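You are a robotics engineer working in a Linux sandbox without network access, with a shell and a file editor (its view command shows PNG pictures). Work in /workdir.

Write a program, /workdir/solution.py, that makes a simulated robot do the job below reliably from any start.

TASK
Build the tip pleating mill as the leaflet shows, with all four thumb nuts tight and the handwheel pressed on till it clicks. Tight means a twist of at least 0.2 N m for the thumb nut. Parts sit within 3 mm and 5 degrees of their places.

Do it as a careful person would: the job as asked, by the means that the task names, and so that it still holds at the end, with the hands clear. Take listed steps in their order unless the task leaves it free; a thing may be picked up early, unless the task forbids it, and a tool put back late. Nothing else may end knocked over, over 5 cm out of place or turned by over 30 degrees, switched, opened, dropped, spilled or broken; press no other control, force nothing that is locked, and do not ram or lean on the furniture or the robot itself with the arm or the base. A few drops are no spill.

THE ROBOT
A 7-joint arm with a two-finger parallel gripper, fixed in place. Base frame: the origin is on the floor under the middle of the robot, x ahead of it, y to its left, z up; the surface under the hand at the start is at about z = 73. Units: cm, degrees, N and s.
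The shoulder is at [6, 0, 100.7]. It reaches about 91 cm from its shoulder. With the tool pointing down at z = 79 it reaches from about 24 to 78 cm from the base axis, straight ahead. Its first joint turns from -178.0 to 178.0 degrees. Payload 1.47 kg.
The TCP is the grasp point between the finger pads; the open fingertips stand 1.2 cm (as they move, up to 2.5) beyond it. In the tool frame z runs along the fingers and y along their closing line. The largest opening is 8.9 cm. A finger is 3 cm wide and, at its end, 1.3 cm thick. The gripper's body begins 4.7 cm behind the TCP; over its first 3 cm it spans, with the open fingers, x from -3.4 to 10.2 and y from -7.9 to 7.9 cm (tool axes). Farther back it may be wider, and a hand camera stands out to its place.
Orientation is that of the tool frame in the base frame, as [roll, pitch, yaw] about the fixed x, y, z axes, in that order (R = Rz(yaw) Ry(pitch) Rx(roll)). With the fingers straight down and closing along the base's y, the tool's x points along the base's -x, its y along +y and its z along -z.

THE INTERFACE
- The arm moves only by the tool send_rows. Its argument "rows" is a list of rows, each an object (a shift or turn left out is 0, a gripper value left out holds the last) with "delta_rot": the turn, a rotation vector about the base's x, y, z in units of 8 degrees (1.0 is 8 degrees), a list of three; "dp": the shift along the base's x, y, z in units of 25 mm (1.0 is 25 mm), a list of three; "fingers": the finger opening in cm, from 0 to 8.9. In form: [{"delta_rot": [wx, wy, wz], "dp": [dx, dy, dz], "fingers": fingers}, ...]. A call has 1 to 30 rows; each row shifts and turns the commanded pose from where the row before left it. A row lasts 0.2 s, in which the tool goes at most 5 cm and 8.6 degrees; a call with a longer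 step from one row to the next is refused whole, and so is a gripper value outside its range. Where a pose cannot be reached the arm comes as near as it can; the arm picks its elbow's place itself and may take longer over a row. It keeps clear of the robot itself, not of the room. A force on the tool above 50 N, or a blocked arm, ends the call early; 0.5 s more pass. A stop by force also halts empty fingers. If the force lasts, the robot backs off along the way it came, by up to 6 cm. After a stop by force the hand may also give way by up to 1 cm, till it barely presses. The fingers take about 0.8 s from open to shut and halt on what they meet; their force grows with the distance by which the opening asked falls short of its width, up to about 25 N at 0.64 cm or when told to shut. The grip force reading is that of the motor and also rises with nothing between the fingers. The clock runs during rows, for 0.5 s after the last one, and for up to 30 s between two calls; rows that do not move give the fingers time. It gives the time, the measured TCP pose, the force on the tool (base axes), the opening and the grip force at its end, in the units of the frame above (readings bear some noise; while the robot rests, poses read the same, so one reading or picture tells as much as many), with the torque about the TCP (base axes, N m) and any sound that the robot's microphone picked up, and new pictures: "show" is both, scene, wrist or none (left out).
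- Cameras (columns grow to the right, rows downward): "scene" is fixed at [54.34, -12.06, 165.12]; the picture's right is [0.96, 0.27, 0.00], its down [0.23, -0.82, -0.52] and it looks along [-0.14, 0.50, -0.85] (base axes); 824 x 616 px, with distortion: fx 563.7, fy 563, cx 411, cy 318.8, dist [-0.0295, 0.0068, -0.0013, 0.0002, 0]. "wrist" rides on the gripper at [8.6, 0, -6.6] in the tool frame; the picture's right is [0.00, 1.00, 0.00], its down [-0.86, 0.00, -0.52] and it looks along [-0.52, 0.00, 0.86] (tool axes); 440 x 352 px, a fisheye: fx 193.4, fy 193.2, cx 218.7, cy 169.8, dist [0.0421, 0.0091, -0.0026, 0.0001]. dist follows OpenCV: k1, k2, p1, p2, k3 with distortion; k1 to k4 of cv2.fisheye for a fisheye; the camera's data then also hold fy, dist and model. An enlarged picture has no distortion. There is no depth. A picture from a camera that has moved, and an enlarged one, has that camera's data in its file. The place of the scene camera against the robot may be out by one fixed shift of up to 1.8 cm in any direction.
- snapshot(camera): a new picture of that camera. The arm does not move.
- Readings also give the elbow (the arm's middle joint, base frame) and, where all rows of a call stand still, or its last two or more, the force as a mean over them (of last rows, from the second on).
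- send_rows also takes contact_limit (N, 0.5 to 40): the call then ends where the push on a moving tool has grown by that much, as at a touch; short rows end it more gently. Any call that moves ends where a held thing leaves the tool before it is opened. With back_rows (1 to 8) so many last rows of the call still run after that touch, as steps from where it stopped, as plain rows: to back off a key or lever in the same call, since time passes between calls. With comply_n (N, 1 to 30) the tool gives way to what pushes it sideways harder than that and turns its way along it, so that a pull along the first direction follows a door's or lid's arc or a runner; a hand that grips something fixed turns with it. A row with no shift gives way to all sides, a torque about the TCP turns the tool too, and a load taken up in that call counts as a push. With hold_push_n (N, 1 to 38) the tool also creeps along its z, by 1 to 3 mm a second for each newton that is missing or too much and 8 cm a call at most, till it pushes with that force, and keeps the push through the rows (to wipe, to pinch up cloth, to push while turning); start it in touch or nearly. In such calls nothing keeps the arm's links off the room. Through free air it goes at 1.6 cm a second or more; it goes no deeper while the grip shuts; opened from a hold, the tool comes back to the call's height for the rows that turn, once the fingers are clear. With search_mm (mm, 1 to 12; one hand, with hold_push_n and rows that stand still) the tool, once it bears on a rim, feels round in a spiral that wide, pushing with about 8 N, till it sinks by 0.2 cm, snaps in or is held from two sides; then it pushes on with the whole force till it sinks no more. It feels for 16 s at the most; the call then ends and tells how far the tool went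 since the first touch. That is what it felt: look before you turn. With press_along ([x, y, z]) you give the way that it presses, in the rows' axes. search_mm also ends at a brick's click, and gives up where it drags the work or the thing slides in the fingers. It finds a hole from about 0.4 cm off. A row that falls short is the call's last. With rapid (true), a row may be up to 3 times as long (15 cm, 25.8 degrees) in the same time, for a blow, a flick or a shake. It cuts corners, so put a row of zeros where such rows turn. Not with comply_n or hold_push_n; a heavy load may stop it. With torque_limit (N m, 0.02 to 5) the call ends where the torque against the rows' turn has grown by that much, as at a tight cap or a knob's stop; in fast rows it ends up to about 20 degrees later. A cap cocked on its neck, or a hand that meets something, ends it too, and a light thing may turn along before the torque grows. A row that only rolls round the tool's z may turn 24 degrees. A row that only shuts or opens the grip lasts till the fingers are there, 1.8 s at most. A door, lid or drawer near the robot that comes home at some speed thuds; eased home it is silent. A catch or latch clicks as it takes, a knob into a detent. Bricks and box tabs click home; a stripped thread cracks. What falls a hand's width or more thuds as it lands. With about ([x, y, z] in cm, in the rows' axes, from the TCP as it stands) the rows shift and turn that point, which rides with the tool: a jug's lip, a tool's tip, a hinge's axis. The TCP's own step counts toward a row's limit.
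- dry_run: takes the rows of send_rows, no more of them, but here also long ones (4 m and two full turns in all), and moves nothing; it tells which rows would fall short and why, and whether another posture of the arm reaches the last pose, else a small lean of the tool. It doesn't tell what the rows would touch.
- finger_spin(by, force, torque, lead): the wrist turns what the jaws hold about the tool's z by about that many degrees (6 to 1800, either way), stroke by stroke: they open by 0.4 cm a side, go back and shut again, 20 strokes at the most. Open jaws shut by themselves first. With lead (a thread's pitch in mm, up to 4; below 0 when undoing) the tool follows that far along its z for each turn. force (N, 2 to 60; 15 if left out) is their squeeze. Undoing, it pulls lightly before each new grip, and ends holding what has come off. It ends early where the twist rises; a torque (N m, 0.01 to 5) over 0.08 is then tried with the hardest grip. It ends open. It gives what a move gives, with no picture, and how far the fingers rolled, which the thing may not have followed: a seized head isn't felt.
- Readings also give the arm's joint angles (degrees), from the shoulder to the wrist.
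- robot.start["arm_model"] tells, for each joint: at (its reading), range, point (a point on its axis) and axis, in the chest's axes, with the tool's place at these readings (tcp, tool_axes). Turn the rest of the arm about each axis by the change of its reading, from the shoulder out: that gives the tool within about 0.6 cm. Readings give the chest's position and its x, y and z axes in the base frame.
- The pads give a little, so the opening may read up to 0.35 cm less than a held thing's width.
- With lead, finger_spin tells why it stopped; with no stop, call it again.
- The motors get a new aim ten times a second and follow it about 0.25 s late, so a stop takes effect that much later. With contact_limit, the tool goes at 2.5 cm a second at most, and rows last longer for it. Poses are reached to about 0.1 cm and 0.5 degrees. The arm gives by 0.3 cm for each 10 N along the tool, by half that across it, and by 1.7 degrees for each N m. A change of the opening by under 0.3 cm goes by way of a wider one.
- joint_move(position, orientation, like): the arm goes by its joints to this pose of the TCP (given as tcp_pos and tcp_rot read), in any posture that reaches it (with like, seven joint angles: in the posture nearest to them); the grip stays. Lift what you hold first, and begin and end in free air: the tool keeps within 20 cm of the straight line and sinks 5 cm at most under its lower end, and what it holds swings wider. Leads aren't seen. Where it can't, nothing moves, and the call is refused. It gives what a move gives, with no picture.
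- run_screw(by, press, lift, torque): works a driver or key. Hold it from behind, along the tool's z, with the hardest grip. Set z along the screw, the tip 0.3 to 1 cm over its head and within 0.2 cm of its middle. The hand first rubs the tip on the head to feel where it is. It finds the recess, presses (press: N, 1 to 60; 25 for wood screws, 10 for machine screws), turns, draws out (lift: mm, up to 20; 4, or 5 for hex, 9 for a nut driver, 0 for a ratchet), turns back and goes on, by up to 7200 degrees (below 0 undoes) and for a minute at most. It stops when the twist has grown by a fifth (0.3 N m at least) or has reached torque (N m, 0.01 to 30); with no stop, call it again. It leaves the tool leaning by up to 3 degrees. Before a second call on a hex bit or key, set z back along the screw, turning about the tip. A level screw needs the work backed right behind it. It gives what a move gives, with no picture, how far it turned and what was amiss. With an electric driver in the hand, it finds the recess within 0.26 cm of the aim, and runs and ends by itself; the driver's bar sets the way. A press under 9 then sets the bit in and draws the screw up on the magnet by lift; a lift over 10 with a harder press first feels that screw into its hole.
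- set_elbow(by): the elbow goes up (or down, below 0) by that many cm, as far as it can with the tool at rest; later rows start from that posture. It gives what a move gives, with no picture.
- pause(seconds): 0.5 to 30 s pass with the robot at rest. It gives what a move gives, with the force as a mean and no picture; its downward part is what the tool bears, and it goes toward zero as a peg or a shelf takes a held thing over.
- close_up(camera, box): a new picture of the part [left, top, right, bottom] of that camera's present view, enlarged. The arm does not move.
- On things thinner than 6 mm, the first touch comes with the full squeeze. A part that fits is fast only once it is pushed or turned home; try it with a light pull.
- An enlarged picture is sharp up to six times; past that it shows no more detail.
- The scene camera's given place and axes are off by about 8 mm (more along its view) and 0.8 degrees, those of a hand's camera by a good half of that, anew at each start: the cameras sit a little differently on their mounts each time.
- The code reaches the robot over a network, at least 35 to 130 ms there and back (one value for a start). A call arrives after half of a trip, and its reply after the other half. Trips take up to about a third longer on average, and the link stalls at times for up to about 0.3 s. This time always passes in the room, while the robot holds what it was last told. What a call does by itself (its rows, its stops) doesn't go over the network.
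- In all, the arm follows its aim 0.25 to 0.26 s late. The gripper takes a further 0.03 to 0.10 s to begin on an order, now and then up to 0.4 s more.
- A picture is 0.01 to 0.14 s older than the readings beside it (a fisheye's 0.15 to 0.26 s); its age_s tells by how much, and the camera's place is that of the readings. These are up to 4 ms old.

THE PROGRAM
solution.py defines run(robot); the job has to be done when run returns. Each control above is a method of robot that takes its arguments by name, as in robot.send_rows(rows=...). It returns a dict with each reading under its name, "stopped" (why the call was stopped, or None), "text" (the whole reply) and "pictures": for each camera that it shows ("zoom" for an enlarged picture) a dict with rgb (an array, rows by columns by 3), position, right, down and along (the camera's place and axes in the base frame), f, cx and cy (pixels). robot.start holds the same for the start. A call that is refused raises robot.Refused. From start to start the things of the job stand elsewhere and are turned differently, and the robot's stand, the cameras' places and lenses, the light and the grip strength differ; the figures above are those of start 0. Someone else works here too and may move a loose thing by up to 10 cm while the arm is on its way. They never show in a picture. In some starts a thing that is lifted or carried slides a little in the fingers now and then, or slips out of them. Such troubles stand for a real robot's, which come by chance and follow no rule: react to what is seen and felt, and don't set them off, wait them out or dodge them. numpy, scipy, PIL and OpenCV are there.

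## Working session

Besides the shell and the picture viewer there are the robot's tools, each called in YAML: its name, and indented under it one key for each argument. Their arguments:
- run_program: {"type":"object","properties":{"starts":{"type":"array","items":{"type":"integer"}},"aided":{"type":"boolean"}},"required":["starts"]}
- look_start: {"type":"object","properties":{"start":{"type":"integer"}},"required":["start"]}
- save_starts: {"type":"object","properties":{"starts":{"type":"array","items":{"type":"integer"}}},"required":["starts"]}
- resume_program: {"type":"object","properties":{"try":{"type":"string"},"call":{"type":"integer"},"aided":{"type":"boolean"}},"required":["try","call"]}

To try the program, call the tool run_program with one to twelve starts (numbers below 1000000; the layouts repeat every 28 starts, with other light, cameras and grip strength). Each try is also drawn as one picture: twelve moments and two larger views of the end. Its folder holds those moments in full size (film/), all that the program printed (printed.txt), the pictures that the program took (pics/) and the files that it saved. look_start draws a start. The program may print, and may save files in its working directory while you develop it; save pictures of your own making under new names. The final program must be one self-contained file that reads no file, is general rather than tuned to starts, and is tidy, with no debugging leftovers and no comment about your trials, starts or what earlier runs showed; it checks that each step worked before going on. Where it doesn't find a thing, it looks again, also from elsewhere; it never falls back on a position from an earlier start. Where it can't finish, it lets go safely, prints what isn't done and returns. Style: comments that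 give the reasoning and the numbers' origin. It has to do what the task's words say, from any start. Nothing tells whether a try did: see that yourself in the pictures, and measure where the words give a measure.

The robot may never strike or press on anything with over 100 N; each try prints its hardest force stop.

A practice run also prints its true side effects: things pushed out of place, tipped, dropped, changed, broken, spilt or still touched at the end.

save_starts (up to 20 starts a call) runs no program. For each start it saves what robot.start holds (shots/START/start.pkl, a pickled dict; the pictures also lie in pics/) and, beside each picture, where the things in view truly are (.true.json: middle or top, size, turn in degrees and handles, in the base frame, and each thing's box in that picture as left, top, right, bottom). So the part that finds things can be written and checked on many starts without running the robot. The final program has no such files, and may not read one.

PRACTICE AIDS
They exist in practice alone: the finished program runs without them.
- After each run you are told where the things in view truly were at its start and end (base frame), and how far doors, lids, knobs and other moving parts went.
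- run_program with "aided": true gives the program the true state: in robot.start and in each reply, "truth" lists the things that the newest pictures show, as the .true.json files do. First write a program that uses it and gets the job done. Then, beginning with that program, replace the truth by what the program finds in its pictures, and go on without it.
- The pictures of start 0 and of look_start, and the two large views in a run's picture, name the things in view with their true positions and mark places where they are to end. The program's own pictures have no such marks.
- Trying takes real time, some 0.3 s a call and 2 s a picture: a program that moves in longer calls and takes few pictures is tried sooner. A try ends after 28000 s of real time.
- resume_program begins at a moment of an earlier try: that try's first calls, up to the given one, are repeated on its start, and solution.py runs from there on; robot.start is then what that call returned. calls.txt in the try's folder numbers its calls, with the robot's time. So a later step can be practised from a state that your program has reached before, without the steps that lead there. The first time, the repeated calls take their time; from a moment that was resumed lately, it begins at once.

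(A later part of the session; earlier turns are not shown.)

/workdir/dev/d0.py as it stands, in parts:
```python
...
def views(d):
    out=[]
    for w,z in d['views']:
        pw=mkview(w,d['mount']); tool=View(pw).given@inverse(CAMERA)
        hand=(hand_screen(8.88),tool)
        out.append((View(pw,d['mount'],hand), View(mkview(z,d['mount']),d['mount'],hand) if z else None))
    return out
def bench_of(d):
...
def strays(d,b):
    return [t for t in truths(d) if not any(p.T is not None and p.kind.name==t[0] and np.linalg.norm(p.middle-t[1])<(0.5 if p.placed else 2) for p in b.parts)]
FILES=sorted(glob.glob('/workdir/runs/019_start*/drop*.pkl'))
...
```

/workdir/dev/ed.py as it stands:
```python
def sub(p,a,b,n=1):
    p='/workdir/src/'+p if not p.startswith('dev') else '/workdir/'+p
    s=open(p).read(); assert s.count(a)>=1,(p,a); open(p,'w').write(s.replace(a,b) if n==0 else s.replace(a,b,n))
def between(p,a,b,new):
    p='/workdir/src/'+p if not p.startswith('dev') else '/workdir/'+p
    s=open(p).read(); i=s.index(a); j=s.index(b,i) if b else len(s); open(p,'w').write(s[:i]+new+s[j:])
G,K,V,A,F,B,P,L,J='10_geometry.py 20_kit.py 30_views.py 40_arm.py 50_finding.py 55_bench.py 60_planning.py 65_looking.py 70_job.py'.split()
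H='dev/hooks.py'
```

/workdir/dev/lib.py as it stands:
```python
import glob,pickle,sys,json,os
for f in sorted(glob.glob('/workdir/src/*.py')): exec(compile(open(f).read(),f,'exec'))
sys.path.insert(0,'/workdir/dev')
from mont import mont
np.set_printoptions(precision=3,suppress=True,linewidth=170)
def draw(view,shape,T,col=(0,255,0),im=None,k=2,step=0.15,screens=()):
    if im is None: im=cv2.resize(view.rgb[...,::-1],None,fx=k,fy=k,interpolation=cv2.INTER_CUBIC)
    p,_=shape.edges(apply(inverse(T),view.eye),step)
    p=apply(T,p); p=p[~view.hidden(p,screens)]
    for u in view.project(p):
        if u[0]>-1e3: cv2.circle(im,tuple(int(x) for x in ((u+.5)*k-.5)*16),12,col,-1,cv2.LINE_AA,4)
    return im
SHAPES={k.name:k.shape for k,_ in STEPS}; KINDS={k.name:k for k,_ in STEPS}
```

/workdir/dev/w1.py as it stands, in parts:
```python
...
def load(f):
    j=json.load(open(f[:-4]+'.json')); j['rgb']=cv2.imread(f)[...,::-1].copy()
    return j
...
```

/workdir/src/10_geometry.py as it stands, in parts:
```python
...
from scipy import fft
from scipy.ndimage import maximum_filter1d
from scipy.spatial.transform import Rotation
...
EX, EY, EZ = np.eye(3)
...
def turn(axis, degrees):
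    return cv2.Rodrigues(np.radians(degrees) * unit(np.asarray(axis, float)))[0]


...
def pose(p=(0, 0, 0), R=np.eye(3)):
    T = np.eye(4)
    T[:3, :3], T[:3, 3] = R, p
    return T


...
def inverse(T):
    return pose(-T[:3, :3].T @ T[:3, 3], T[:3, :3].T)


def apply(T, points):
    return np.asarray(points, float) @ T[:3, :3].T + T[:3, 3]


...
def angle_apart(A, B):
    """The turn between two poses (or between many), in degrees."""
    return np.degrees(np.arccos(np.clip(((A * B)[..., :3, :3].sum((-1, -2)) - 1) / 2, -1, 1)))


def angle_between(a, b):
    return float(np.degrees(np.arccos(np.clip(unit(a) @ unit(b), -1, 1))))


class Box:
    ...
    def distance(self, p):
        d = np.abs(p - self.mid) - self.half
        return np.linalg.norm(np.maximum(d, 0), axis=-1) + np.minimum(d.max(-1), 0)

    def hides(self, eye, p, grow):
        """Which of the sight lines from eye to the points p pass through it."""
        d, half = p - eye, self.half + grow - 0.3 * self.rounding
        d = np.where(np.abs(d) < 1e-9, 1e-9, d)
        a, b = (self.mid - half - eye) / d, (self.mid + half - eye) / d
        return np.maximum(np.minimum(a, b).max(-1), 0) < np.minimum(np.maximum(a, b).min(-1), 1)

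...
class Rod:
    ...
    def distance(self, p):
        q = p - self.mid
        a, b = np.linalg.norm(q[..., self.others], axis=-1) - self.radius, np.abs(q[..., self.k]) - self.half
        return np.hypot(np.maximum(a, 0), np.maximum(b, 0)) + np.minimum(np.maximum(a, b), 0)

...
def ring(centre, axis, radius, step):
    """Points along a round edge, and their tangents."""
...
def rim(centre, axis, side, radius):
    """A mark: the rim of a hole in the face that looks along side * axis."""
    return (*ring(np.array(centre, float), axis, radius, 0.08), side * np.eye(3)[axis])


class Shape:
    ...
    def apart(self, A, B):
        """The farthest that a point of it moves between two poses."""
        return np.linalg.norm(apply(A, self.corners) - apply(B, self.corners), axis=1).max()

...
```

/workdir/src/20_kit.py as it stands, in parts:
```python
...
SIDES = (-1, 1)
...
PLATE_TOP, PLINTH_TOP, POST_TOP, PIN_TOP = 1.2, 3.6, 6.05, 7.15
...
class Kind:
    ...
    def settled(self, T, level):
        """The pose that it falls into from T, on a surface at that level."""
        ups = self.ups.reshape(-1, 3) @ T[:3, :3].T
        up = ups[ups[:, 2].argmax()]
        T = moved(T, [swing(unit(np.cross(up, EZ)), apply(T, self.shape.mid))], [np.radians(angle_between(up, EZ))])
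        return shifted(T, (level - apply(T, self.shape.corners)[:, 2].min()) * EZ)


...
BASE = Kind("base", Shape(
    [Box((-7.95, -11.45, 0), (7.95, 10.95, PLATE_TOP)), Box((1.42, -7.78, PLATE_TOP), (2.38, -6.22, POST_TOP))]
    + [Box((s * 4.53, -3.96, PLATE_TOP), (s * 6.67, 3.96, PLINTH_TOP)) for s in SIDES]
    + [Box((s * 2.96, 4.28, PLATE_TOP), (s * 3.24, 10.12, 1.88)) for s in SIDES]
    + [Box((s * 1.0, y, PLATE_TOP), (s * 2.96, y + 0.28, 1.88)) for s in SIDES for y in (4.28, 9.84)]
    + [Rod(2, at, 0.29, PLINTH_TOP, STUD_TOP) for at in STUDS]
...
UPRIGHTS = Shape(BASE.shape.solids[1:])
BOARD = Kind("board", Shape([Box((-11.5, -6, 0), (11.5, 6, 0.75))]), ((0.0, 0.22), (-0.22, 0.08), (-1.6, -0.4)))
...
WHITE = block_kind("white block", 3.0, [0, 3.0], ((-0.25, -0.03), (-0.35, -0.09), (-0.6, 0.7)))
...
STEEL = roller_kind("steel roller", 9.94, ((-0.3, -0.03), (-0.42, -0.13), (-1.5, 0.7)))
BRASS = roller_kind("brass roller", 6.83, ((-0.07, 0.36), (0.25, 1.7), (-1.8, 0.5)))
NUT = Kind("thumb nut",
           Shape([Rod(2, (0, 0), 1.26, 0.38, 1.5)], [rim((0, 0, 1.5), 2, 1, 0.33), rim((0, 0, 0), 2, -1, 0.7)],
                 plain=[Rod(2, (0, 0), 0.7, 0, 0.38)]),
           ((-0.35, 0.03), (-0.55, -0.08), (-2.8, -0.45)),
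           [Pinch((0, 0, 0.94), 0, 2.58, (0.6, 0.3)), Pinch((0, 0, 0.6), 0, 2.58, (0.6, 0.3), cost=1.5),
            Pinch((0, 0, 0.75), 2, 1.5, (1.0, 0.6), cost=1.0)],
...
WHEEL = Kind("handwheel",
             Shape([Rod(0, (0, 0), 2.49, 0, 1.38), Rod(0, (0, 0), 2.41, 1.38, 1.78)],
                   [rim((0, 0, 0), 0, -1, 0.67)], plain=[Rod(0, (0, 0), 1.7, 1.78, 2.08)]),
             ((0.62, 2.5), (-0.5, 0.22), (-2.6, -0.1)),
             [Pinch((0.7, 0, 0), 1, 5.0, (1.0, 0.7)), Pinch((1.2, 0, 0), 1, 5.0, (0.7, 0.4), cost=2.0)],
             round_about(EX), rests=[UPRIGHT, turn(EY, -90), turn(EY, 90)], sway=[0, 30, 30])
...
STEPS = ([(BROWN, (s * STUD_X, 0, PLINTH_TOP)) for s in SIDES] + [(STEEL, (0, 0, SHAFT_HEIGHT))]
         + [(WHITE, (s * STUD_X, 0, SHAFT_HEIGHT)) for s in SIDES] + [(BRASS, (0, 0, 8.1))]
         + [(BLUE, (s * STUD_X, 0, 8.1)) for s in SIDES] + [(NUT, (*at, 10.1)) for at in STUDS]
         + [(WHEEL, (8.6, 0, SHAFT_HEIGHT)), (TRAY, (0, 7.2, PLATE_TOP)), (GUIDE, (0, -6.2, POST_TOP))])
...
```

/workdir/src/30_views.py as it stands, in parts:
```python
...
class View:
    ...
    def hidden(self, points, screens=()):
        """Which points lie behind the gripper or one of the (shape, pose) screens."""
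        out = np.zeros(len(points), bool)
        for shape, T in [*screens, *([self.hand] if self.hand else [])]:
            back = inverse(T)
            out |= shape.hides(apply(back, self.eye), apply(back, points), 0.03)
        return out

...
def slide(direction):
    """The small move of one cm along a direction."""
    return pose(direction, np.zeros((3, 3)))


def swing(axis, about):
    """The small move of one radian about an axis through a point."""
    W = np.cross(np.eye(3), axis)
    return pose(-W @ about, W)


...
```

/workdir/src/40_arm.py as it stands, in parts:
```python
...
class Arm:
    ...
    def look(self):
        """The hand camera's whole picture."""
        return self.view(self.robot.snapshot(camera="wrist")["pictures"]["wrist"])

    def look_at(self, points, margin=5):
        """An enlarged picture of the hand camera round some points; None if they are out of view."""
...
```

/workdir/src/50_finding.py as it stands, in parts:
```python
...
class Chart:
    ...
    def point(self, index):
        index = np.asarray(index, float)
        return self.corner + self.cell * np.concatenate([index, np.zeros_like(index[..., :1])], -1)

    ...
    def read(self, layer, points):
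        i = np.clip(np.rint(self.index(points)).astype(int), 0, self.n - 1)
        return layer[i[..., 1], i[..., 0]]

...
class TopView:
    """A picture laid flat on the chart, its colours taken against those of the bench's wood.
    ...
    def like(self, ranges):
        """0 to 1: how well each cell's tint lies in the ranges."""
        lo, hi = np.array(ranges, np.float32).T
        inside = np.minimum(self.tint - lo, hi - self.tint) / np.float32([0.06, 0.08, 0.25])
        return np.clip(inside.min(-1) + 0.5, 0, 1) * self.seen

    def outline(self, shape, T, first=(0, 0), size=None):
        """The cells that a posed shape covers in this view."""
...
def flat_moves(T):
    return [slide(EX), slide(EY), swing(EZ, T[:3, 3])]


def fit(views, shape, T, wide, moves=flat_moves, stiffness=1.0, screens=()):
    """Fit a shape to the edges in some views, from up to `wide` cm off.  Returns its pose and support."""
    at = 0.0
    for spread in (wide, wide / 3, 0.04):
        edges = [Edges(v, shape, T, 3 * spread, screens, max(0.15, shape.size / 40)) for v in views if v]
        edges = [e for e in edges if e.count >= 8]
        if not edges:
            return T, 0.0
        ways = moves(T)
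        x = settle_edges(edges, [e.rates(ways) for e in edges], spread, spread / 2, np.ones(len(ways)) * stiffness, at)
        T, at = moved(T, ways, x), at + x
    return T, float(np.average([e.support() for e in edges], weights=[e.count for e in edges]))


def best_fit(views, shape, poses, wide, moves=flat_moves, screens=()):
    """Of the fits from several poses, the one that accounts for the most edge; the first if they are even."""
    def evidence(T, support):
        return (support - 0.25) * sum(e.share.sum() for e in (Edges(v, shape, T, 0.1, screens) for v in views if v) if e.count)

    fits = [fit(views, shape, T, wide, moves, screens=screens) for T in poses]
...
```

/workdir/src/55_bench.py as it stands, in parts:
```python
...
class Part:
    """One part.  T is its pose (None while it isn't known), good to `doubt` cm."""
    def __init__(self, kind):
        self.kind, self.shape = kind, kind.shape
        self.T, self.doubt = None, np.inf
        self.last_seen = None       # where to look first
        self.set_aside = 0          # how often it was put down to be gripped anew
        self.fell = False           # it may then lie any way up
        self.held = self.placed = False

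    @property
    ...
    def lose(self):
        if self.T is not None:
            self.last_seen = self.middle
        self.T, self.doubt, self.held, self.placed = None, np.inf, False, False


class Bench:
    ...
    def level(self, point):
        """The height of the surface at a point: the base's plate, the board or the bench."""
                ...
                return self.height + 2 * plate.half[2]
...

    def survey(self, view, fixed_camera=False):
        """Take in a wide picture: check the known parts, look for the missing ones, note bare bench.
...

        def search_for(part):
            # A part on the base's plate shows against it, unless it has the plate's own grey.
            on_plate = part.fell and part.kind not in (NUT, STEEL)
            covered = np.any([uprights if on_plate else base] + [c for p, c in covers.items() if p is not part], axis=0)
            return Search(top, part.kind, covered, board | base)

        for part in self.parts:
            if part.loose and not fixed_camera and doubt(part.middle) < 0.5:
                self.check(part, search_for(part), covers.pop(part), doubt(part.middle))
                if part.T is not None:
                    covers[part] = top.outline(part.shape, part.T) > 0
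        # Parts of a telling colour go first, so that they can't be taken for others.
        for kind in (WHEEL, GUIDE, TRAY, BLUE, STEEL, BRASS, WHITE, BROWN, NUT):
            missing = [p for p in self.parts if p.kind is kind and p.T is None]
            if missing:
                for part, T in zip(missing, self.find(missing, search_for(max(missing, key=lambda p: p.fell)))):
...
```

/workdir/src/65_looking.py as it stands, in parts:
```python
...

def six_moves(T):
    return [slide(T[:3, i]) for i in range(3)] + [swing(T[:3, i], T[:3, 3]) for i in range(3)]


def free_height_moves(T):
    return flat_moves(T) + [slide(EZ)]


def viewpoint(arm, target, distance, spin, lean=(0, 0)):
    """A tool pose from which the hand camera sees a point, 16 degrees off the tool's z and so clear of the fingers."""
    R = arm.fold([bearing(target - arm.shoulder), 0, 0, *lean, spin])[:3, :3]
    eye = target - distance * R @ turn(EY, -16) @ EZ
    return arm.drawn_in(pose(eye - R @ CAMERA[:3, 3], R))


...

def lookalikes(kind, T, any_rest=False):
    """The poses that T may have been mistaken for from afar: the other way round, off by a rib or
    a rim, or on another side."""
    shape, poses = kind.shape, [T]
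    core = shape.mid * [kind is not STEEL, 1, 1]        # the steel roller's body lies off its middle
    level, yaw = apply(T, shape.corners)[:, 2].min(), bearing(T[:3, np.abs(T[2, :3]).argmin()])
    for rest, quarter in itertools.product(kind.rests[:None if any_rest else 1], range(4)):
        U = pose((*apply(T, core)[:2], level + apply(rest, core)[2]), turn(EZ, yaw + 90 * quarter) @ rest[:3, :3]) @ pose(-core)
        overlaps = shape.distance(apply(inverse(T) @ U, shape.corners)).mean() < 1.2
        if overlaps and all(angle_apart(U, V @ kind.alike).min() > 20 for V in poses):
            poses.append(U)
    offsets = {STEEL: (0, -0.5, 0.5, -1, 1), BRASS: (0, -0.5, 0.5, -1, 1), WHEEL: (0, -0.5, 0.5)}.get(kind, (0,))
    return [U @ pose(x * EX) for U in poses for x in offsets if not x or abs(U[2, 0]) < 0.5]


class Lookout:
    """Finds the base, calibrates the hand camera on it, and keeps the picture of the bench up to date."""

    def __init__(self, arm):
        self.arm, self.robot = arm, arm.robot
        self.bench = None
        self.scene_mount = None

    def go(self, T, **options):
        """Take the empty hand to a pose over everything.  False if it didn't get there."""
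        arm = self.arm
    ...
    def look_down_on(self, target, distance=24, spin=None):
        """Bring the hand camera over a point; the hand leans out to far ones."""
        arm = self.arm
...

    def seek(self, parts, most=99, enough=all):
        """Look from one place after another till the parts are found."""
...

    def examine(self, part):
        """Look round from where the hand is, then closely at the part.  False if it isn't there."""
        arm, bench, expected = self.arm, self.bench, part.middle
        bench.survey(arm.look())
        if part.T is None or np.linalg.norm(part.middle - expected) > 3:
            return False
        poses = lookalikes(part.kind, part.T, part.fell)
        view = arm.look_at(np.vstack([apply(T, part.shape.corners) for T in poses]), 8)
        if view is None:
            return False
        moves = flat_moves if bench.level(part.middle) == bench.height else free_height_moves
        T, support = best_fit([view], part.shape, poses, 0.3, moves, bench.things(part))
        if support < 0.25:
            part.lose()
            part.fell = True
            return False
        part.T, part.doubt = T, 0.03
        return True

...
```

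```bash
cd /workdir; cp -r src src_v3; cat > src/57_fallen.py <<'EOF'


# ----------------------------------------------------------------------------
# Making out a part that may lie anyhow: on its side, askew, on the mill
# ----------------------------------------------------------------------------
def lookalikes(kind, T, any_way_up=False):
    """The poses that T may have been mistaken for: turned by quarters, or off by a rib or a rim."""
    shape, poses = kind.shape, [T]
    core = pose(shape.mid * [kind is not STEEL, 1, 1])      # the steel roller's body lies off its middle
    for R in Rotation.create_group("O").as_matrix() if any_way_up else [turn(T[2, :3], a) for a in (90, 180, 270)]:
        U = T @ core @ pose(R=R) @ inverse(core)
        overlaps = shape.distance(apply(inverse(T) @ U, shape.corners)).mean() < 1.2
        if overlaps and all(angle_apart(U, V @ kind.alike).min() > 20 for V in poses):
            poses.append(U)
    offsets = {STEEL: (0, -0.5, 0.5, -1, 1), BRASS: (0, -0.5, 0.5, -1, 1), WHEEL: (0, -0.5, 0.5)}.get(kind, (0,))
    return [U @ pose(x * EX) for U in poses for x in offsets if not x or any_way_up or abs(U[2, 0]) < 0.5]


def colour_votes(bench, view, part):
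    """For each cell of a view's chart: up to 1 for the part's colour where another colour was due,
    down to -1 where the colour that was due is there."""
    top = TopView(view, bench.chart, bench.strip | bench.wood)

    def loosely(kind):
        # Flanks are darker than tops, and glint; the pale and the dark grey have no room for that.
        return top.like(kind.tint + np.array([(-0.03, 0.1), (-0.1, 0.1), (-1, 0.6)]) * (kind not in (WHITE, NUT)))

    base, uprights = (top.outline(shape, bench.base) > 0 for shape in (BASE.shape, UPRIGHTS))
    covers = {p: cv2.dilate(top.outline(p.shape, p.T), np.ones((3, 3))) > 0
              for p in bench.parts if p.T is not None and p is not part}
    plate = base & top.seen & ~np.any([uprights, *covers.values()], axis=0)
    due = np.where(bench.room_on_wood > 0.5, top.wood, 1)
    if bench.board is not None:
        due = np.where(top.outline(BOARD.shape, bench.board), top.like(BOARD.tint), due)
    if plate.any():
        grey = np.median(top.tint[plate], axis=0)
        due = np.where(base, top.like(grey[:, None] + np.outer([0.1, 0.12, 0.25], SIDES)), due)
    due = np.where(uprights, loosely(STEEL), due)
    for p, cover in covers.items():
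        due = np.where(cover, np.maximum(loosely(p.kind), due), due)
    own = loosely(part.kind) * (1 - top.wood)
    return (own * (1 - due) - (1 - own) * (0.4 + 0.6 * due)) * top.seen


class Space:
    """A grid of 30 x 30 x 16 cm over a point of the bench that tells where a part may be: near 1 where
    all views show its colour, below 0 where they show something else or a known thing stands."""
    CELL, CELLS = 0.4, (76, 76, 41)

    def __init__(self, bench, part, views, centre):
        self.kind, self.shape, self.rng = part.kind, part.shape, np.random.default_rng(0)
        self.corner = np.array([centre[0] - 15, centre[1] - 15, bench.height - 1])
        self.points = points = self.corner + self.CELL * np.indices(self.CELLS).reshape(3, -1).T
        things, votes = bench.things(part), []
        for view in views:
            sight = points - view.eye
            on_bench = view.eye + sight * (view.eye[2] - bench.height) / np.maximum(-sight[:, 2:], 1.0)
            votes.append(bench.chart.read(colour_votes(bench, view, part), on_bench))
        likely = np.max(votes, axis=0) > 0.1
        for view, vote in zip(views, votes):
            vote[likely] *= ~view.hidden(points[likely], things)
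        taken = points[:, 2] < bench.height - 0.3
        taken[likely] |= np.min([shape.distance(apply(inverse(T), points[likely])) for shape, T in things], axis=0) < -0.15
        votes = np.mean(votes, axis=0)
        self.seen, self.free = (gaussian_filter(v.reshape(self.CELLS), 0.6) for v in (votes, np.where(taken, -1.5, votes)))
        # Points just under the part's surface, and points a little way out from it.
        cloud = self.shape.mid + self.rng.uniform(-1, 1, (40000, 3)) * (np.ptp(self.shape.corners, axis=0) / 2 + 1)
        gap = self.shape.distance(cloud)
        self.within, self.around = cloud[(gap < -0.05) & (gap > -0.4)][:150], cloud[(gap > 0.3) & (gap < 0.9)][:150]

    def score(self, poses):
        """High where the part's colour fills a pose and ends at its surface."""
        def mean(layer, points):
            cells = (points @ poses[:, :3, :3].transpose(0, 2, 1) + poses[:, None, :3, 3] - self.corner) / self.CELL
            cells = np.moveaxis(np.rint(cells).astype(int), -1, 0)
            return layer.ravel()[np.ravel_multi_index(cells, self.CELLS, mode="clip")].mean(1)

        return mean(self.free, self.within) - 0.7 * mean(self.seen, self.around)

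    def best_of(self, poses, most):
        """The poses that score best, no two of them alike."""
        out, middles = [], poses[:, :3] @ [*self.shape.mid, 1]
        for i in np.argsort(-self.score(poses)):
            if all(np.linalg.norm(middles[i] - middles[j]) > 0.9
                   or angle_apart(poses[i], poses[j] @ self.kind.alike).min() > 25 for j in out):
                out.append(i)
                if len(out) == most:
                    break
        return list(poses[out])

    def search(self):
        """Strew poses where the colour is; each then takes ever smaller random steps, and keeps those that pay."""
        def poses_of(middles, turns):
            poses = np.tile(np.eye(4), (len(turns), 1, 1))
            poses[:, :3, :3], poses[:, :3, 3] = turns, middles - turns @ self.shape.mid
            return poses

        weight = np.maximum(self.free.ravel(), 0) ** 3 + 1e-9
        middles = self.rng.choice(self.points, 4000, p=weight / weight.sum())
        turns = Rotation.from_quat(self.rng.normal(size=(4000, 4))).as_matrix()
        scores = self.score(poses_of(middles, turns))
        for k, step in enumerate(np.geomspace(1.0, 0.12, 90)):
            shifts, swings = step * self.rng.normal(size=(2, *middles.shape))
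            m, t = middles + 0.7 * shifts, Rotation.from_rotvec(swings / self.shape.size).as_matrix() @ turns
            s = self.score(poses_of(m, t))
            better = s > scores
            middles[better], turns[better], scores[better] = m[better], t[better], s[better]
            if k in (15, 35):
                keep = np.argsort(-scores)[:len(scores) // 2]
                middles, turns, scores = middles[keep], turns[keep], scores[keep]
        return self.best_of(poses_of(middles, turns)[scores >= min(0.6 * scores.max(), scores.max())], 24)


def free_pose(bench, part, wide, close, centre):
    """A part's pose near a point and its support, from wide and enlarged views of several sides.
    Colour proposes the poses, and the edges decide."""
    kind, space, screens = part.kind, Space(bench, part, wide, centre), bench.things(part)
    starts = space.search() + ([] if part.T is None else [part.T])
    if kind is NUT:
        # A nut has nearly the grey of the base's plate; there it is sought only lying flat, which leaves less choice.
        grid = [bench.base @ pose((x, y, PLATE_TOP)) for x in np.arange(-7.5, 7.5, 0.2) for y in np.arange(-11, 11, 0.2)]
        flat = [T @ rest for T in space.best_of(np.array(grid), 12) for rest in kind.rests[::2]]
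        starts.append(best_fit(close, kind.shape, flat, 0.3, screens=screens)[0])
    T, _ = best_fit(close, kind.shape, starts, 0.3, six_moves, screens)
    return best_fit(close, kind.shape, lookalikes(kind, T, any_way_up=True), 0.15, six_moves, screens)
EOF
cat > /tmp/e.py <<'EOF'
exec(open('/workdir/dev/ed.py').read())
sub(G,"from scipy.ndimage import maximum_filter1d","from scipy.ndimage import gaussian_filter, maximum_filter1d")
sub(G,'''    def hides(self, eye, p, grow):
        return np.any(''','''    def outside(self, A, B):
        """How far, at pose B, it stands out of the room that it takes at pose A."""
        return self.distance(apply(inverse(A) @ B, self.corners)).max()

    def hides(self, eye, p, grow):
        return np.any(''')
between(L,'def six_moves(T)','def viewpoint','')
sub(F,'''def fit(views''','''def free_height_moves(T):
    return flat_moves(T) + [slide(EZ)]


def six_moves(T):
    return [slide(T[:3, i]) for i in range(3)] + [swing(T[:3, i], T[:3, 3]) for i in range(3)]


def fit(views''')
between(L,'def lookalikes','class Lookout','')
EOF
python /tmp/e.py
cat > dev/d6.py <<'EOF'
from d0 import *
import time
cv2.setNumThreads(1)
def test(i,kind=None):
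    d=pickle.load(open(FILES[i],'rb')); v=views(d); b=bench_of(d); kind=KINDS[kind or d['kind']]; part=Part(kind)
    for p in b.parts:
        if p.held: p.lose()
    st=[t for t in strays(d,b) if t[0]==kind.name and np.abs(t[1]-b.base[:3,3]).max()<16]
    t0=time.process_time(); U,sup=free_pose(b,part,[w for w,z in v],[z or w for w,z in v],b.base[:3,3])
    e='-'
    if st:
        t=min(st,key=lambda t:np.linalg.norm(t[1]-apply(U,kind.shape.mid))); ax=0 if kind in (STEEL,BRASS,WHEEL) else 2
        e='%.2f t%.0f/%d'%(np.linalg.norm(t[1]-apply(U,kind.shape.mid)),angle_between(U[:3,ax],EZ),t[2])
    m=apply(U,kind.shape.mid); S=kind.settled(U,b.level(m))
    print(i,kind.name[:6],len(st),e,'sup %.2f'%sup,apply(inverse(b.base),m).round(1),'out %.2f'%kind.shape.outside(U,S),'%.0fs'%(time.process_time()-t0),flush=True)
if __name__=='__main__':
    for a in sys.argv[1:]:
        i,_,k=a.partition(':'); test(int(i),[n for n in KINDS if n.startswith(k)][0] if k else None)
EOF
cd dev; python d0.py; (python d6.py 0 1 2 3 4 5 6 7 8 9 10 11 12 13 14 15 16 17 18 > /tmp/a.txt 2>&1 &  python d6.py 19 20 21 22 23 24 25 26 27 28 29 30 31 32 33 34 35 36 37 > /tmp/b.txt 2>&1; wait); cat /tmp/a.txt /tmp/b.txt
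```

```text
0 start28 0 brown block | brown [ -7.5 -16.    0.7] t180; white [-35.2  11.7   1.5] t0;
1 start28 0 steel roller | steel [-8.8 -6.8  2.5] t76;
2 start28 0 brown block | brown [6.3 8.2 2.2] t173;
3 start28 0 thumb nut | thumb [-14.   15.5   0.7] t180;
4 start28 0 catch tray | catch [ 18.9 -17.1   2.5] t90;
5 start29 2 steel roller | steel [ 1.6 -0.4  5.3] t92;
6 start29 2 white block | white [-6.5 -6.6  4.2] t90;
7 start29 2 thumb nut | thumb [ 4.6 -7.   1.9] t180;
8 start29 2 white block | white [ 8.2 -5.7  2.7] t41;
9 start29 2 brass roller | brass [  3.1 -33.6 -57.6] t90;
10 start30 2 steel roller | steel [-19.1  -2.8   1.5] t90;
11 start30 2 blue block | blue  [ 0.7 -1.8  2.1] t90;
12 start30 2 white block | white [2.9 0.3 3.7] t23;
13 start30 2 feed guide | feed  [44.3  0.2  1. ] t0;
14 start31 3 white block | white [3.1 6.6 3.5] t48;
15 start31 3 brass roller | white [2.1 7.2 2.6] t86; brass [-2.9 24.2  1.5] t90; catch [-9.5 25.9  1.5] t0;
16 start31 3 thumb nut | thumb [-0.1 -3.2  1.9] t180;
17 start31 3 white block | white [ 0.8 -3.4  4.3] t90;
18 start31 3 thumb nut | thumb [ 92.8 -42.6 -71.7] t90;
19 start33 5 brass roller | brass [-31.4  -0.9   1.5] t90; thumb [-34.1  -1.3   0.7] t0;
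20 start33 5 blue block | blue  [-12.2  -6.7   0.9] t90;
21 start33 5 blue block | blue  [-2.2 -1.2  7.4] t6;
22 start33 5 feed guide | feed  [16.6  9.5  1.5] t5;
23 start34 6 blue block | blue  [-17.4   1.3   1. ] t180; catch [-22.7  -3.9   1.5] t0;
24 start34 6 thumb nut | thumb [ 1.1 -0.3  1.9] t180;
25 start34 6 blue block | blue  [ 2.9 -2.8  5.1] t93; thumb [1.  0.7 1.9] t180;
26 start34 6 thumb nut | thumb [-9.6  5.4  1.3] t90;
27 start34 6 catch tray | catch [11.9 -6.8  1.8] t5; thumb [14.5 -3.6  0.7] t0;
28 start35 8 thumb nut | thumb [3.1 1.3 2.5] t90;
29 start35 8 thumb nut | thumb [-4.7 -6.6  1.9] t0;
30 start35 8 thumb nut | thumb [-1.5 -2.7  1.9] t180;
31 start35 8 feed guide | feed  [-3.  -3.7  6.3] t69; thumb [-1.1 -1.3  1.9] t180;
32 start35 8 catch tray | catch [ 2.3 -0.7 11.4] t6; thumb [3.1 1.3 2.5] t90;
33 start42 8 thumb nut | thumb [-0.7 26.9  1.4] t131;
34 start42 8 thumb nut | thumb [ 2.8 -5.   1.9] t0;
35 start42 8 catch tray | catch [-2.5  0.6 11.4] t7;
36 start42 8 thumb nut | thumb [-12.4  24.3   0.7] t180;
37 start42 8 feed guide | feed  [ 5.7 -7.   3.9] t98; catch [-3.   0.5 11.4] t7; thumb [ 1.6 -4.9  1.9] t0;
38 start42 8 thumb nut | thumb [-48.1  31.4   0.7] t180;
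0 brown  0 - sup 0.71 [ -7.5 -16.    0.7] out 0.02 10s
1 steel  1 0.11 t76/76 sup 0.58 [-8.9 -6.8  2.4] out 2.87 11s
2 brown  1 0.15 t173/173 sup 0.72 [6.4 8.1 2.1] out 0.59 9s
3 thumb  0 - sup 0.36 [-7.8 -6.1  2.4] out 0.39 13s
4 catch  0 - sup 0.44 [ -9.  -17.    2.7] out 1.76 10s
5 steel  1 2.14 t104/92 sup 0.22 [1.7 1.7 4.9] out 4.14 11s
6 white  1 0.04 t90/90 sup 0.75 [-6.5 -6.5  4.2] out 3.80 9s
7 thumb  1 0.07 t178/180 sup 0.53 [ 4.6 -7.1  1.9] out 0.13 13s
8 white  2 0.02 t138/41 sup 0.77 [ 8.2 -5.8  2.7] out 2.14 9s
9 brass  0 - sup 0.26 [6.2 2.  3.8] out 5.28 7s
10 steel  0 - sup 0.56 [-19.2  -2.9   1.4] out 0.12 12s
11 blue b 1 0.10 t89/90 sup 0.76 [ 0.7 -1.8  2. ] out 0.11 8s
12 white  1 0.06 t158/23 sup 0.71 [2.9 0.3 3.7] out 1.94 8s
13 feed g 0 - sup 0.35 [12.6 12.8  4.3] out 4.72 8s
14 white  1 0.14 t48/48 sup 0.70 [3.2 6.5 3.6] out 1.64 8s
15 brass  0 - sup 0.36 [-2.5 18.3  6.9] out 6.55 7s
16 thumb  1 0.14 t178/180 sup 0.47 [-0.2 -3.2  2. ] out 0.11 9s
17 white  2 0.15 t89/86 sup 0.78 [2.2 7.1 2.7] out 1.11 9s
18 thumb  0 - sup 0.24 [4.3 5.4 3.6] out 1.90 10s
19 brass  0 - sup 0.33 [-23.6  -0.1  11.2] out 10.06 9s
20 blue b 1 0.17 t91/90 sup 0.71 [-12.3  -6.7   0.8] out 0.15 9s
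21 blue b 2 0.14 t6/6 sup 0.75 [-2.3 -1.1  7.3] out 5.50 9s
22 feed g 0 - sup 0.60 [16.6  9.5  1.3] out 0.89 10s
23 blue b 1 0.13 t180/180 sup 0.78 [-17.4   1.2   1. ] out 0.02 9s
24 thumb  1 5.58 t94/180 sup 0.29 [-3.5  2.6  3.1] out 0.70 14s
25 blue b 2 0.15 t180/180 sup 0.78 [-17.5   1.1   0.9] out 0.08 9s
26 thumb  2 0.16 t90/90 sup 0.57 [-9.6  5.2  1.4] out 0.15 10s
27 catch  1 0.12 t4/5 sup 0.70 [11.8 -6.9  1.7] out 0.48 9s
28 thumb  1 20.73 t83/90 sup 0.30 [ -3.2 -18.5   2.3] out 1.16 11s
29 thumb  2 0.05 t3/0 sup 0.54 [-4.6 -6.6  1.9] out 0.10 14s
30 thumb  2 0.07 t1/0 sup 0.53 [-4.6 -6.6  2. ] out 0.03 12s
31 feed g 1 0.11 t69/69 sup 0.55 [-2.9 -3.7  6.2] out 5.93 9s
32 catch  1 0.09 t6/6 sup 0.58 [ 2.3 -0.6 11.3] out 8.93 9s
33 thumb  0 - sup 0.30 [-3.8  0.9  0.3] out 2.15 10s
34 thumb  1 0.06 t1/0 sup 0.61 [ 2.8 -4.9  1.9] out 0.06 10s
35 catch  1 0.08 t7/7 sup 0.66 [-2.6  0.5 11.4] out 8.99 9s
36 thumb  1 0.06 t2/0 sup 0.54 [ 2.8 -4.9  1.9] out 0.07 9s
37 feed g 1 0.07 t98/98 sup 0.67 [ 5.8 -7.   3.9] out 2.00 9s
```

```bash
cd /workdir; cat > /tmp/e.py <<'EOF'
exec(open('/workdir/dev/ed.py').read())
D='57_fallen.py'
sub(D,'''    starts = space.search() + ([] if part.T is None else [part.T])
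''','''    starts = space.search() + ([] if part.T is None else [part.T])
    starts += [T for k, at in STEPS if k is kind for T in lookalikes(kind, bench.base @ pose(at))]
''')
# ---- Part
sub(B,'''        self.fell = False           # it may then lie any way up
''','''        self.fell = False           # it may then lie any way up
        self.views = []             # the views from several sides that its pose rests on, if it fell
''')
sub(B,'''        self.T, self.doubt, self.held, self.placed = None, np.inf, False, False
''','''        self.T, self.doubt, self.views, self.held, self.placed = None, np.inf, [], False, False

    def lies_at(self, goal):
        return (self.T is not None and self.shape.outside(goal, self.T) < 0.3
                and angle_apart(self.T, goal @ self.kind.alike).min() < 20)
''')
sub(B,"if part.loose and not fixed_camera and doubt","if part.loose and not part.views and not fixed_camera and doubt")
# ---- Lookout
sub(L,'''        self.scene_mount = None

''','''        self.scene_mount = None
        self.rounds = itertools.cycle([(27, (135, 45, -45, -135)), (23, (150, 70, -20, -110))])    # see make_out

''')
between(L,'    def examine(self',None,'''    def make_out(self, part, centre):
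        """Look from four sides for a part that may lie anyhow within 15 cm of a point.  If it isn't there, it
        is lost, unless it was sighted further off.  Neighbours that have moved may have been knocked over."""
        arm, bench, wide, close = self.arm, self.bench, [], []
        centre = np.array([centre[0], centre[1], bench.height + 3])
        others = {p: p.middle for p in bench.parts if p.loose and p is not part}
        part.fell, part.views = True, []
        distance, spins = next(self.rounds)
        for spin in spins[::1 if arm.spin(arm.tool) > 0 else -1]:
            self.look_down_on(centre, distance, spin)
            wide.append(arm.look())
            close.append(arm.look_at(centre + ring(np.zeros(3), 2, 13, 5)[0]) or wide[-1])
            bench.survey(wide[-1])
        for p, middle in others.items():
            p.fell |= np.linalg.norm(middle - centre) < 15 and (p.T is None or np.linalg.norm(p.middle - middle) > 0.7)
        T, support = free_pose(bench, part, wide, close, centre)
        # A part that is there has a support of 0.47 to 0.8; chance edges give up to 0.44.
        if support > 0.45:
            self.settle(part, T, close)
        elif part.T is not None and np.linalg.norm(part.middle - centre) < 12:
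            part.lose()

    def settle(self, part, T, views):
        """Note a pose that was fitted freely; if it is all but at rest, it is at rest."""
        resting = part.kind.settled(T, self.bench.level(apply(T, part.shape.mid)))
        part.T, part.doubt, part.views = resting if part.shape.outside(T, resting) < 0.17 else T, 0.1, views

    def locate(self, parts):
        """Look for the missing ones of some like parts, till one at least is known."""
        def anyhow(centre_of):
            for part in parts:
                if part.T is None and centre_of(part) is not None:
                    self.make_out(part, centre_of(part))

        self.seek(parts, 3)
        anyhow(lambda part: part.last_seen)
        self.seek(parts, enough=any)
        for x, y in ((0, 0), (-22, 0), (22, 0), (0, 22), (-22, 22), (22, 22), (0, 0)):
            if all(part.T is None for part in parts):
                self.make_out(parts[0], apply(self.bench.base, (x, y, 0)))

    def examine(self, part):
        """Look round from where the hand is, then closely at the part.
        False if it isn't there, or if the hand had to move to make it out."""
        arm, bench, expected = self.arm, self.bench, part.middle
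        bench.survey(arm.look())
        if part.T is None or np.linalg.norm(part.middle - expected) > 3:
            return False
        poses, screens = lookalikes(part.kind, part.T), bench.things(part)
        view = arm.look_at(np.vstack([apply(T, part.shape.corners) for T in poses]), 8)
        if view is None:
            return False
        if part.views:
            T, support = fit([view], part.shape, part.T, 0.15, screens=screens)
            if support > 0.35 and part.shape.outside(part.T, T) < 0.3:
                self.settle(part, fit(part.views + [view], part.shape, part.T, 0.1, six_moves, screens)[0], part.views)
                return True
        elif not part.fell:
            moves = flat_moves if bench.level(part.middle) == bench.height else free_height_moves
            T, _ = best_fit([view], part.shape, poses, 0.3, moves, screens)
            # A second round gives each lookalike the benefit of the place that the best one has found.
            T, support = best_fit([view], part.shape, lookalikes(part.kind, T), 0.1, moves, screens)
            if support > 0.42:
                part.T, part.doubt = T, 0.03
                return True
        self.make_out(part, part.middle)
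        return False

    def confirm(self, part, goal):
        """Look whether a part that was just let go has stayed at its goal; if not, note where it is."""
        arm, bench, views = self.arm, self.bench, []
        part.T, poses = goal, lookalikes(part.kind, goal, part.fell)
        for _ in range(2):
            if views:
                self.look_down_on(goal[:3, 3], 20, -np.sign(arm.spin(arm.tool)) * 60)
            views.append(arm.look_at(np.vstack([apply(T, part.shape.corners) for T in poses]), 8))
            T, support = best_fit(views, part.shape, poses, 0.2, free_height_moves, bench.things(part))
            if support > 0.35 and part.shape.apart(T, goal) < 0.3:
                return True
        part.lose()
        self.make_out(part, goal[:3, 3])
        return part.lies_at(goal)
''')
sub(F,"def fit(views, shape, T, wide, moves=flat_moves, stiffness=1.0, screens=()):","def fit(views, shape, T, wide, moves=flat_moves, screens=()):")
sub(F,"np.ones(len(ways)) * stiffness, at)","np.ones(len(ways)), at)")
EOF
python /tmp/e.py; grep -n "fit(" src/*.py | grep -v "def "
```

```text
src/50_finding.py:194:    fits = [fit(views, shape, T, wide, moves, screens=screens) for T in poses]
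src/55_bench.py:16:            T, support = max((fit([view], BASE.shape, T @ flat_pose(0, 0, 0, yaw), 1.0) for yaw in (0, 180)),
src/55_bench.py:129:                T, support = fit([top.view], BOARD.shape, T, 0.7, screens=[(BASE.shape, self.base)])
src/55_bench.py:146:            T, support = fit([search.top.view], part.shape, T, 0.4, screens=self.things(part))
src/55_bench.py:159:                        T, support = fit([search.top.view], kind.shape, T, 0.4, screens=self.things())
src/57_fallen.py:124:        starts.append(best_fit(close, kind.shape, flat, 0.3, screens=screens)[0])
src/57_fallen.py:125:    T, _ = best_fit(close, kind.shape, starts, 0.3, six_moves, screens)
src/57_fallen.py:126:    return best_fit(close, kind.shape, lookalikes(kind, T, any_way_up=True), 0.15, six_moves, screens)
src/65_looking.py:188:            T, support = fit([view], part.shape, part.T, 0.15, screens=screens)
src/65_looking.py:190:                self.settle(part, fit(part.views + [view], part.shape, part.T, 0.1, six_moves, screens)[0], part.views)
src/65_looking.py:194:            T, _ = best_fit([view], part.shape, poses, 0.3, moves, screens)
src/65_looking.py:196:            T, support = best_fit([view], part.shape, lookalikes(part.kind, T), 0.1, moves, screens)
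src/65_looking.py:211:            T, support = best_fit(views, part.shape, poses, 0.2, free_height_moves, bench.things(part))
src/70_job.py:116:        near = fit([view], model, expected, 0.15, lambda _: slides)
src/70_job.py:121:        far = max((fit([view], model, T, 0.25, lambda _: slides + [pivot]) for T in starts), key=lambda f: f[1])
```

```bash
cd /workdir; grep -n -A14 "^\[16[0-9] " runs/020_start6/log.txt | cut -c1-170 | head -30; grep -h " hold " runs/020*/log.txt | grep -o "hold [a-z]* [a-z]*.*sup [0-9./]*" | awk '{split($NF,a,"/"); m=(a[1]>a[2])?a[1]:a[2]; print m,$2}' | sort -n | head -20 | tr '\n' ';'; echo; grep -h "examine" runs/02[01]*/log.txt runs/017*/log.txt | grep -o "examine [a-z]* .*sup [0-9.]*" | awk '{print $NF,$2}' | sort -n | head -30 | tr '\n' ';'
```

```text
90:[161 468s] !! take thumb nut False o 3.89 J7 114/116 off [ 0.07 -0.06  6.36]
91:[161 468s] plan thumb nut  [12.9 -4.7  0. ] direct w2.6 lean 0 spin -116 slack 24.6 cost 1.1 (0.7s)
92:[163 470s] !! survey wrist thumb[13. -5.]>[10.  0.] missing - 0.5s
93:[163 470s] !! examine thumb nut False
94:[163 470s] plan thumb nut  [10.4  0.3  0. ] direct w2.6 lean 0 spin -74 slack 20.5 cost 2.2 (0.4s)
95:[165 474s] !! survey wrist thumb[11. 21.]>[12. 19.] missing - 0.4s
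96:[166 474s] examine thumb nut True sup 0.51 rest 0 tilt 0 moved [-0.07  0.09  0.  ] true-est [ 0.01  0.05 -0.05] tilt 0
97:[166 474s] plan thumb nut  [10.3  0.3  0. ] direct w2.6 lean 0 spin -76 slack 20.5 cost 2.4 (0.5s)
98:[169 480s] grip thumb nut  sup 0.46/0.49 d [ 0.01 -0.02 -0.  ] rot -0.0 true-est [ 0.02 -0.03  0.05] tilt 1
99-[170 482s] take thumb nut True o 2.61 J7 76/76 off [0.01 0.05 2.04]
100-[172 485s] !! hold thumb nut SLID sup 0.35/0.45 d [ 0.56  0.03 -0.08] rot 21.0 true-est [0.01 0.03 0.02] tilt 71
101-[174 488s]     send_rows ['stopped in row 4: the force on the tool changed by as much as was asked; the commanded pose now lies on the ro'] F [0.4, 0.4, 0.3] o 2.55
102-[176 490s]     send_rows ['stopped in row 4: the force on the tool changed by as much as was asked; the commanded pose now lies on the ro'] F [0.8, -0.8, 0.1] o 2.55
103-[177 492s]     send_rows ['the tool went since the first touch: [0.4, 0.89, -0.72]', 'stopped in row 5: it sank and bears again, or is held from two sides; the comman
104-[177 505s] !! felt thumb nut ['ch: [0.4, 0.89, -0.72]'] stopped in row 5: it sank and bears agai
105-[180 508s] push thumb nut True short 0.14 F [-1.9  1.8  5.6]
106-[183 512s]     finger_spin ['fingers rolled: 720.0', 'strokes: 5'] F [-0.8, -1.1, 0.7] o 1.27
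107-[185 562s]     finger_spin ['fingers rolled: 720.0', 'strokes: 5'] F [-0.4, 0.0, -0.7] o 1.27
108-[187 612s]     finger_spin ['fingers rolled: 720.0', 'strokes: 5'] F [0.3, 0.6, 0.5] o 1.27
109-[189 663s]     finger_spin ['fingers rolled: 720.0', 'strokes: 5'] F [0.8, 0.4, -0.8] o 1.27
110-[191 713s]     finger_spin ['fingers rolled: 720.0', 'strokes: 5'] F [-0.3, 0.1, 0.2] o 1.27
111-[193 764s]     finger_spin ['fingers rolled: 720.0', 'strokes: 5'] F [-0.1, 0.1, -1.2] o 1.27
112-[195 815s]     finger_spin ['fingers rolled: 720.0', 'strokes: 5'] F [0.5, -0.7, -0.7] o 1.27
0.30 feed;0.45 thumb;0.52 feed;0.52 steel;0.57 catch;0.58 catch;0.59 steel;0.59 thumb;0.60 catch;0.61 feed;0.62 steel;0.62 thumb;0.62 thumb;0.63 feed;0.63 thumb;0.64 catch;0.64 steel;0.64 steel;0.64 steel;0.64 steel;
0.28 feed;0.31 feed;0.31 feed;0.32 feed;0.32 feed;0.37 feed;0.40 feed;0.42 feed;0.42 feed;0.44 feed;0.45 catch;0.46 catch;0.46 catch;0.46 catch;0.46 catch;0.46 catch;0.46 catch;0.46 catch;0.46 feed;0.46 feed;0.47 catch;0.47 catch;0.47 catch;0.47 catch;0.47 catch;0.47 catch;0.47 catch;0.47 catch;0.47 catch;0.47 catch;
```

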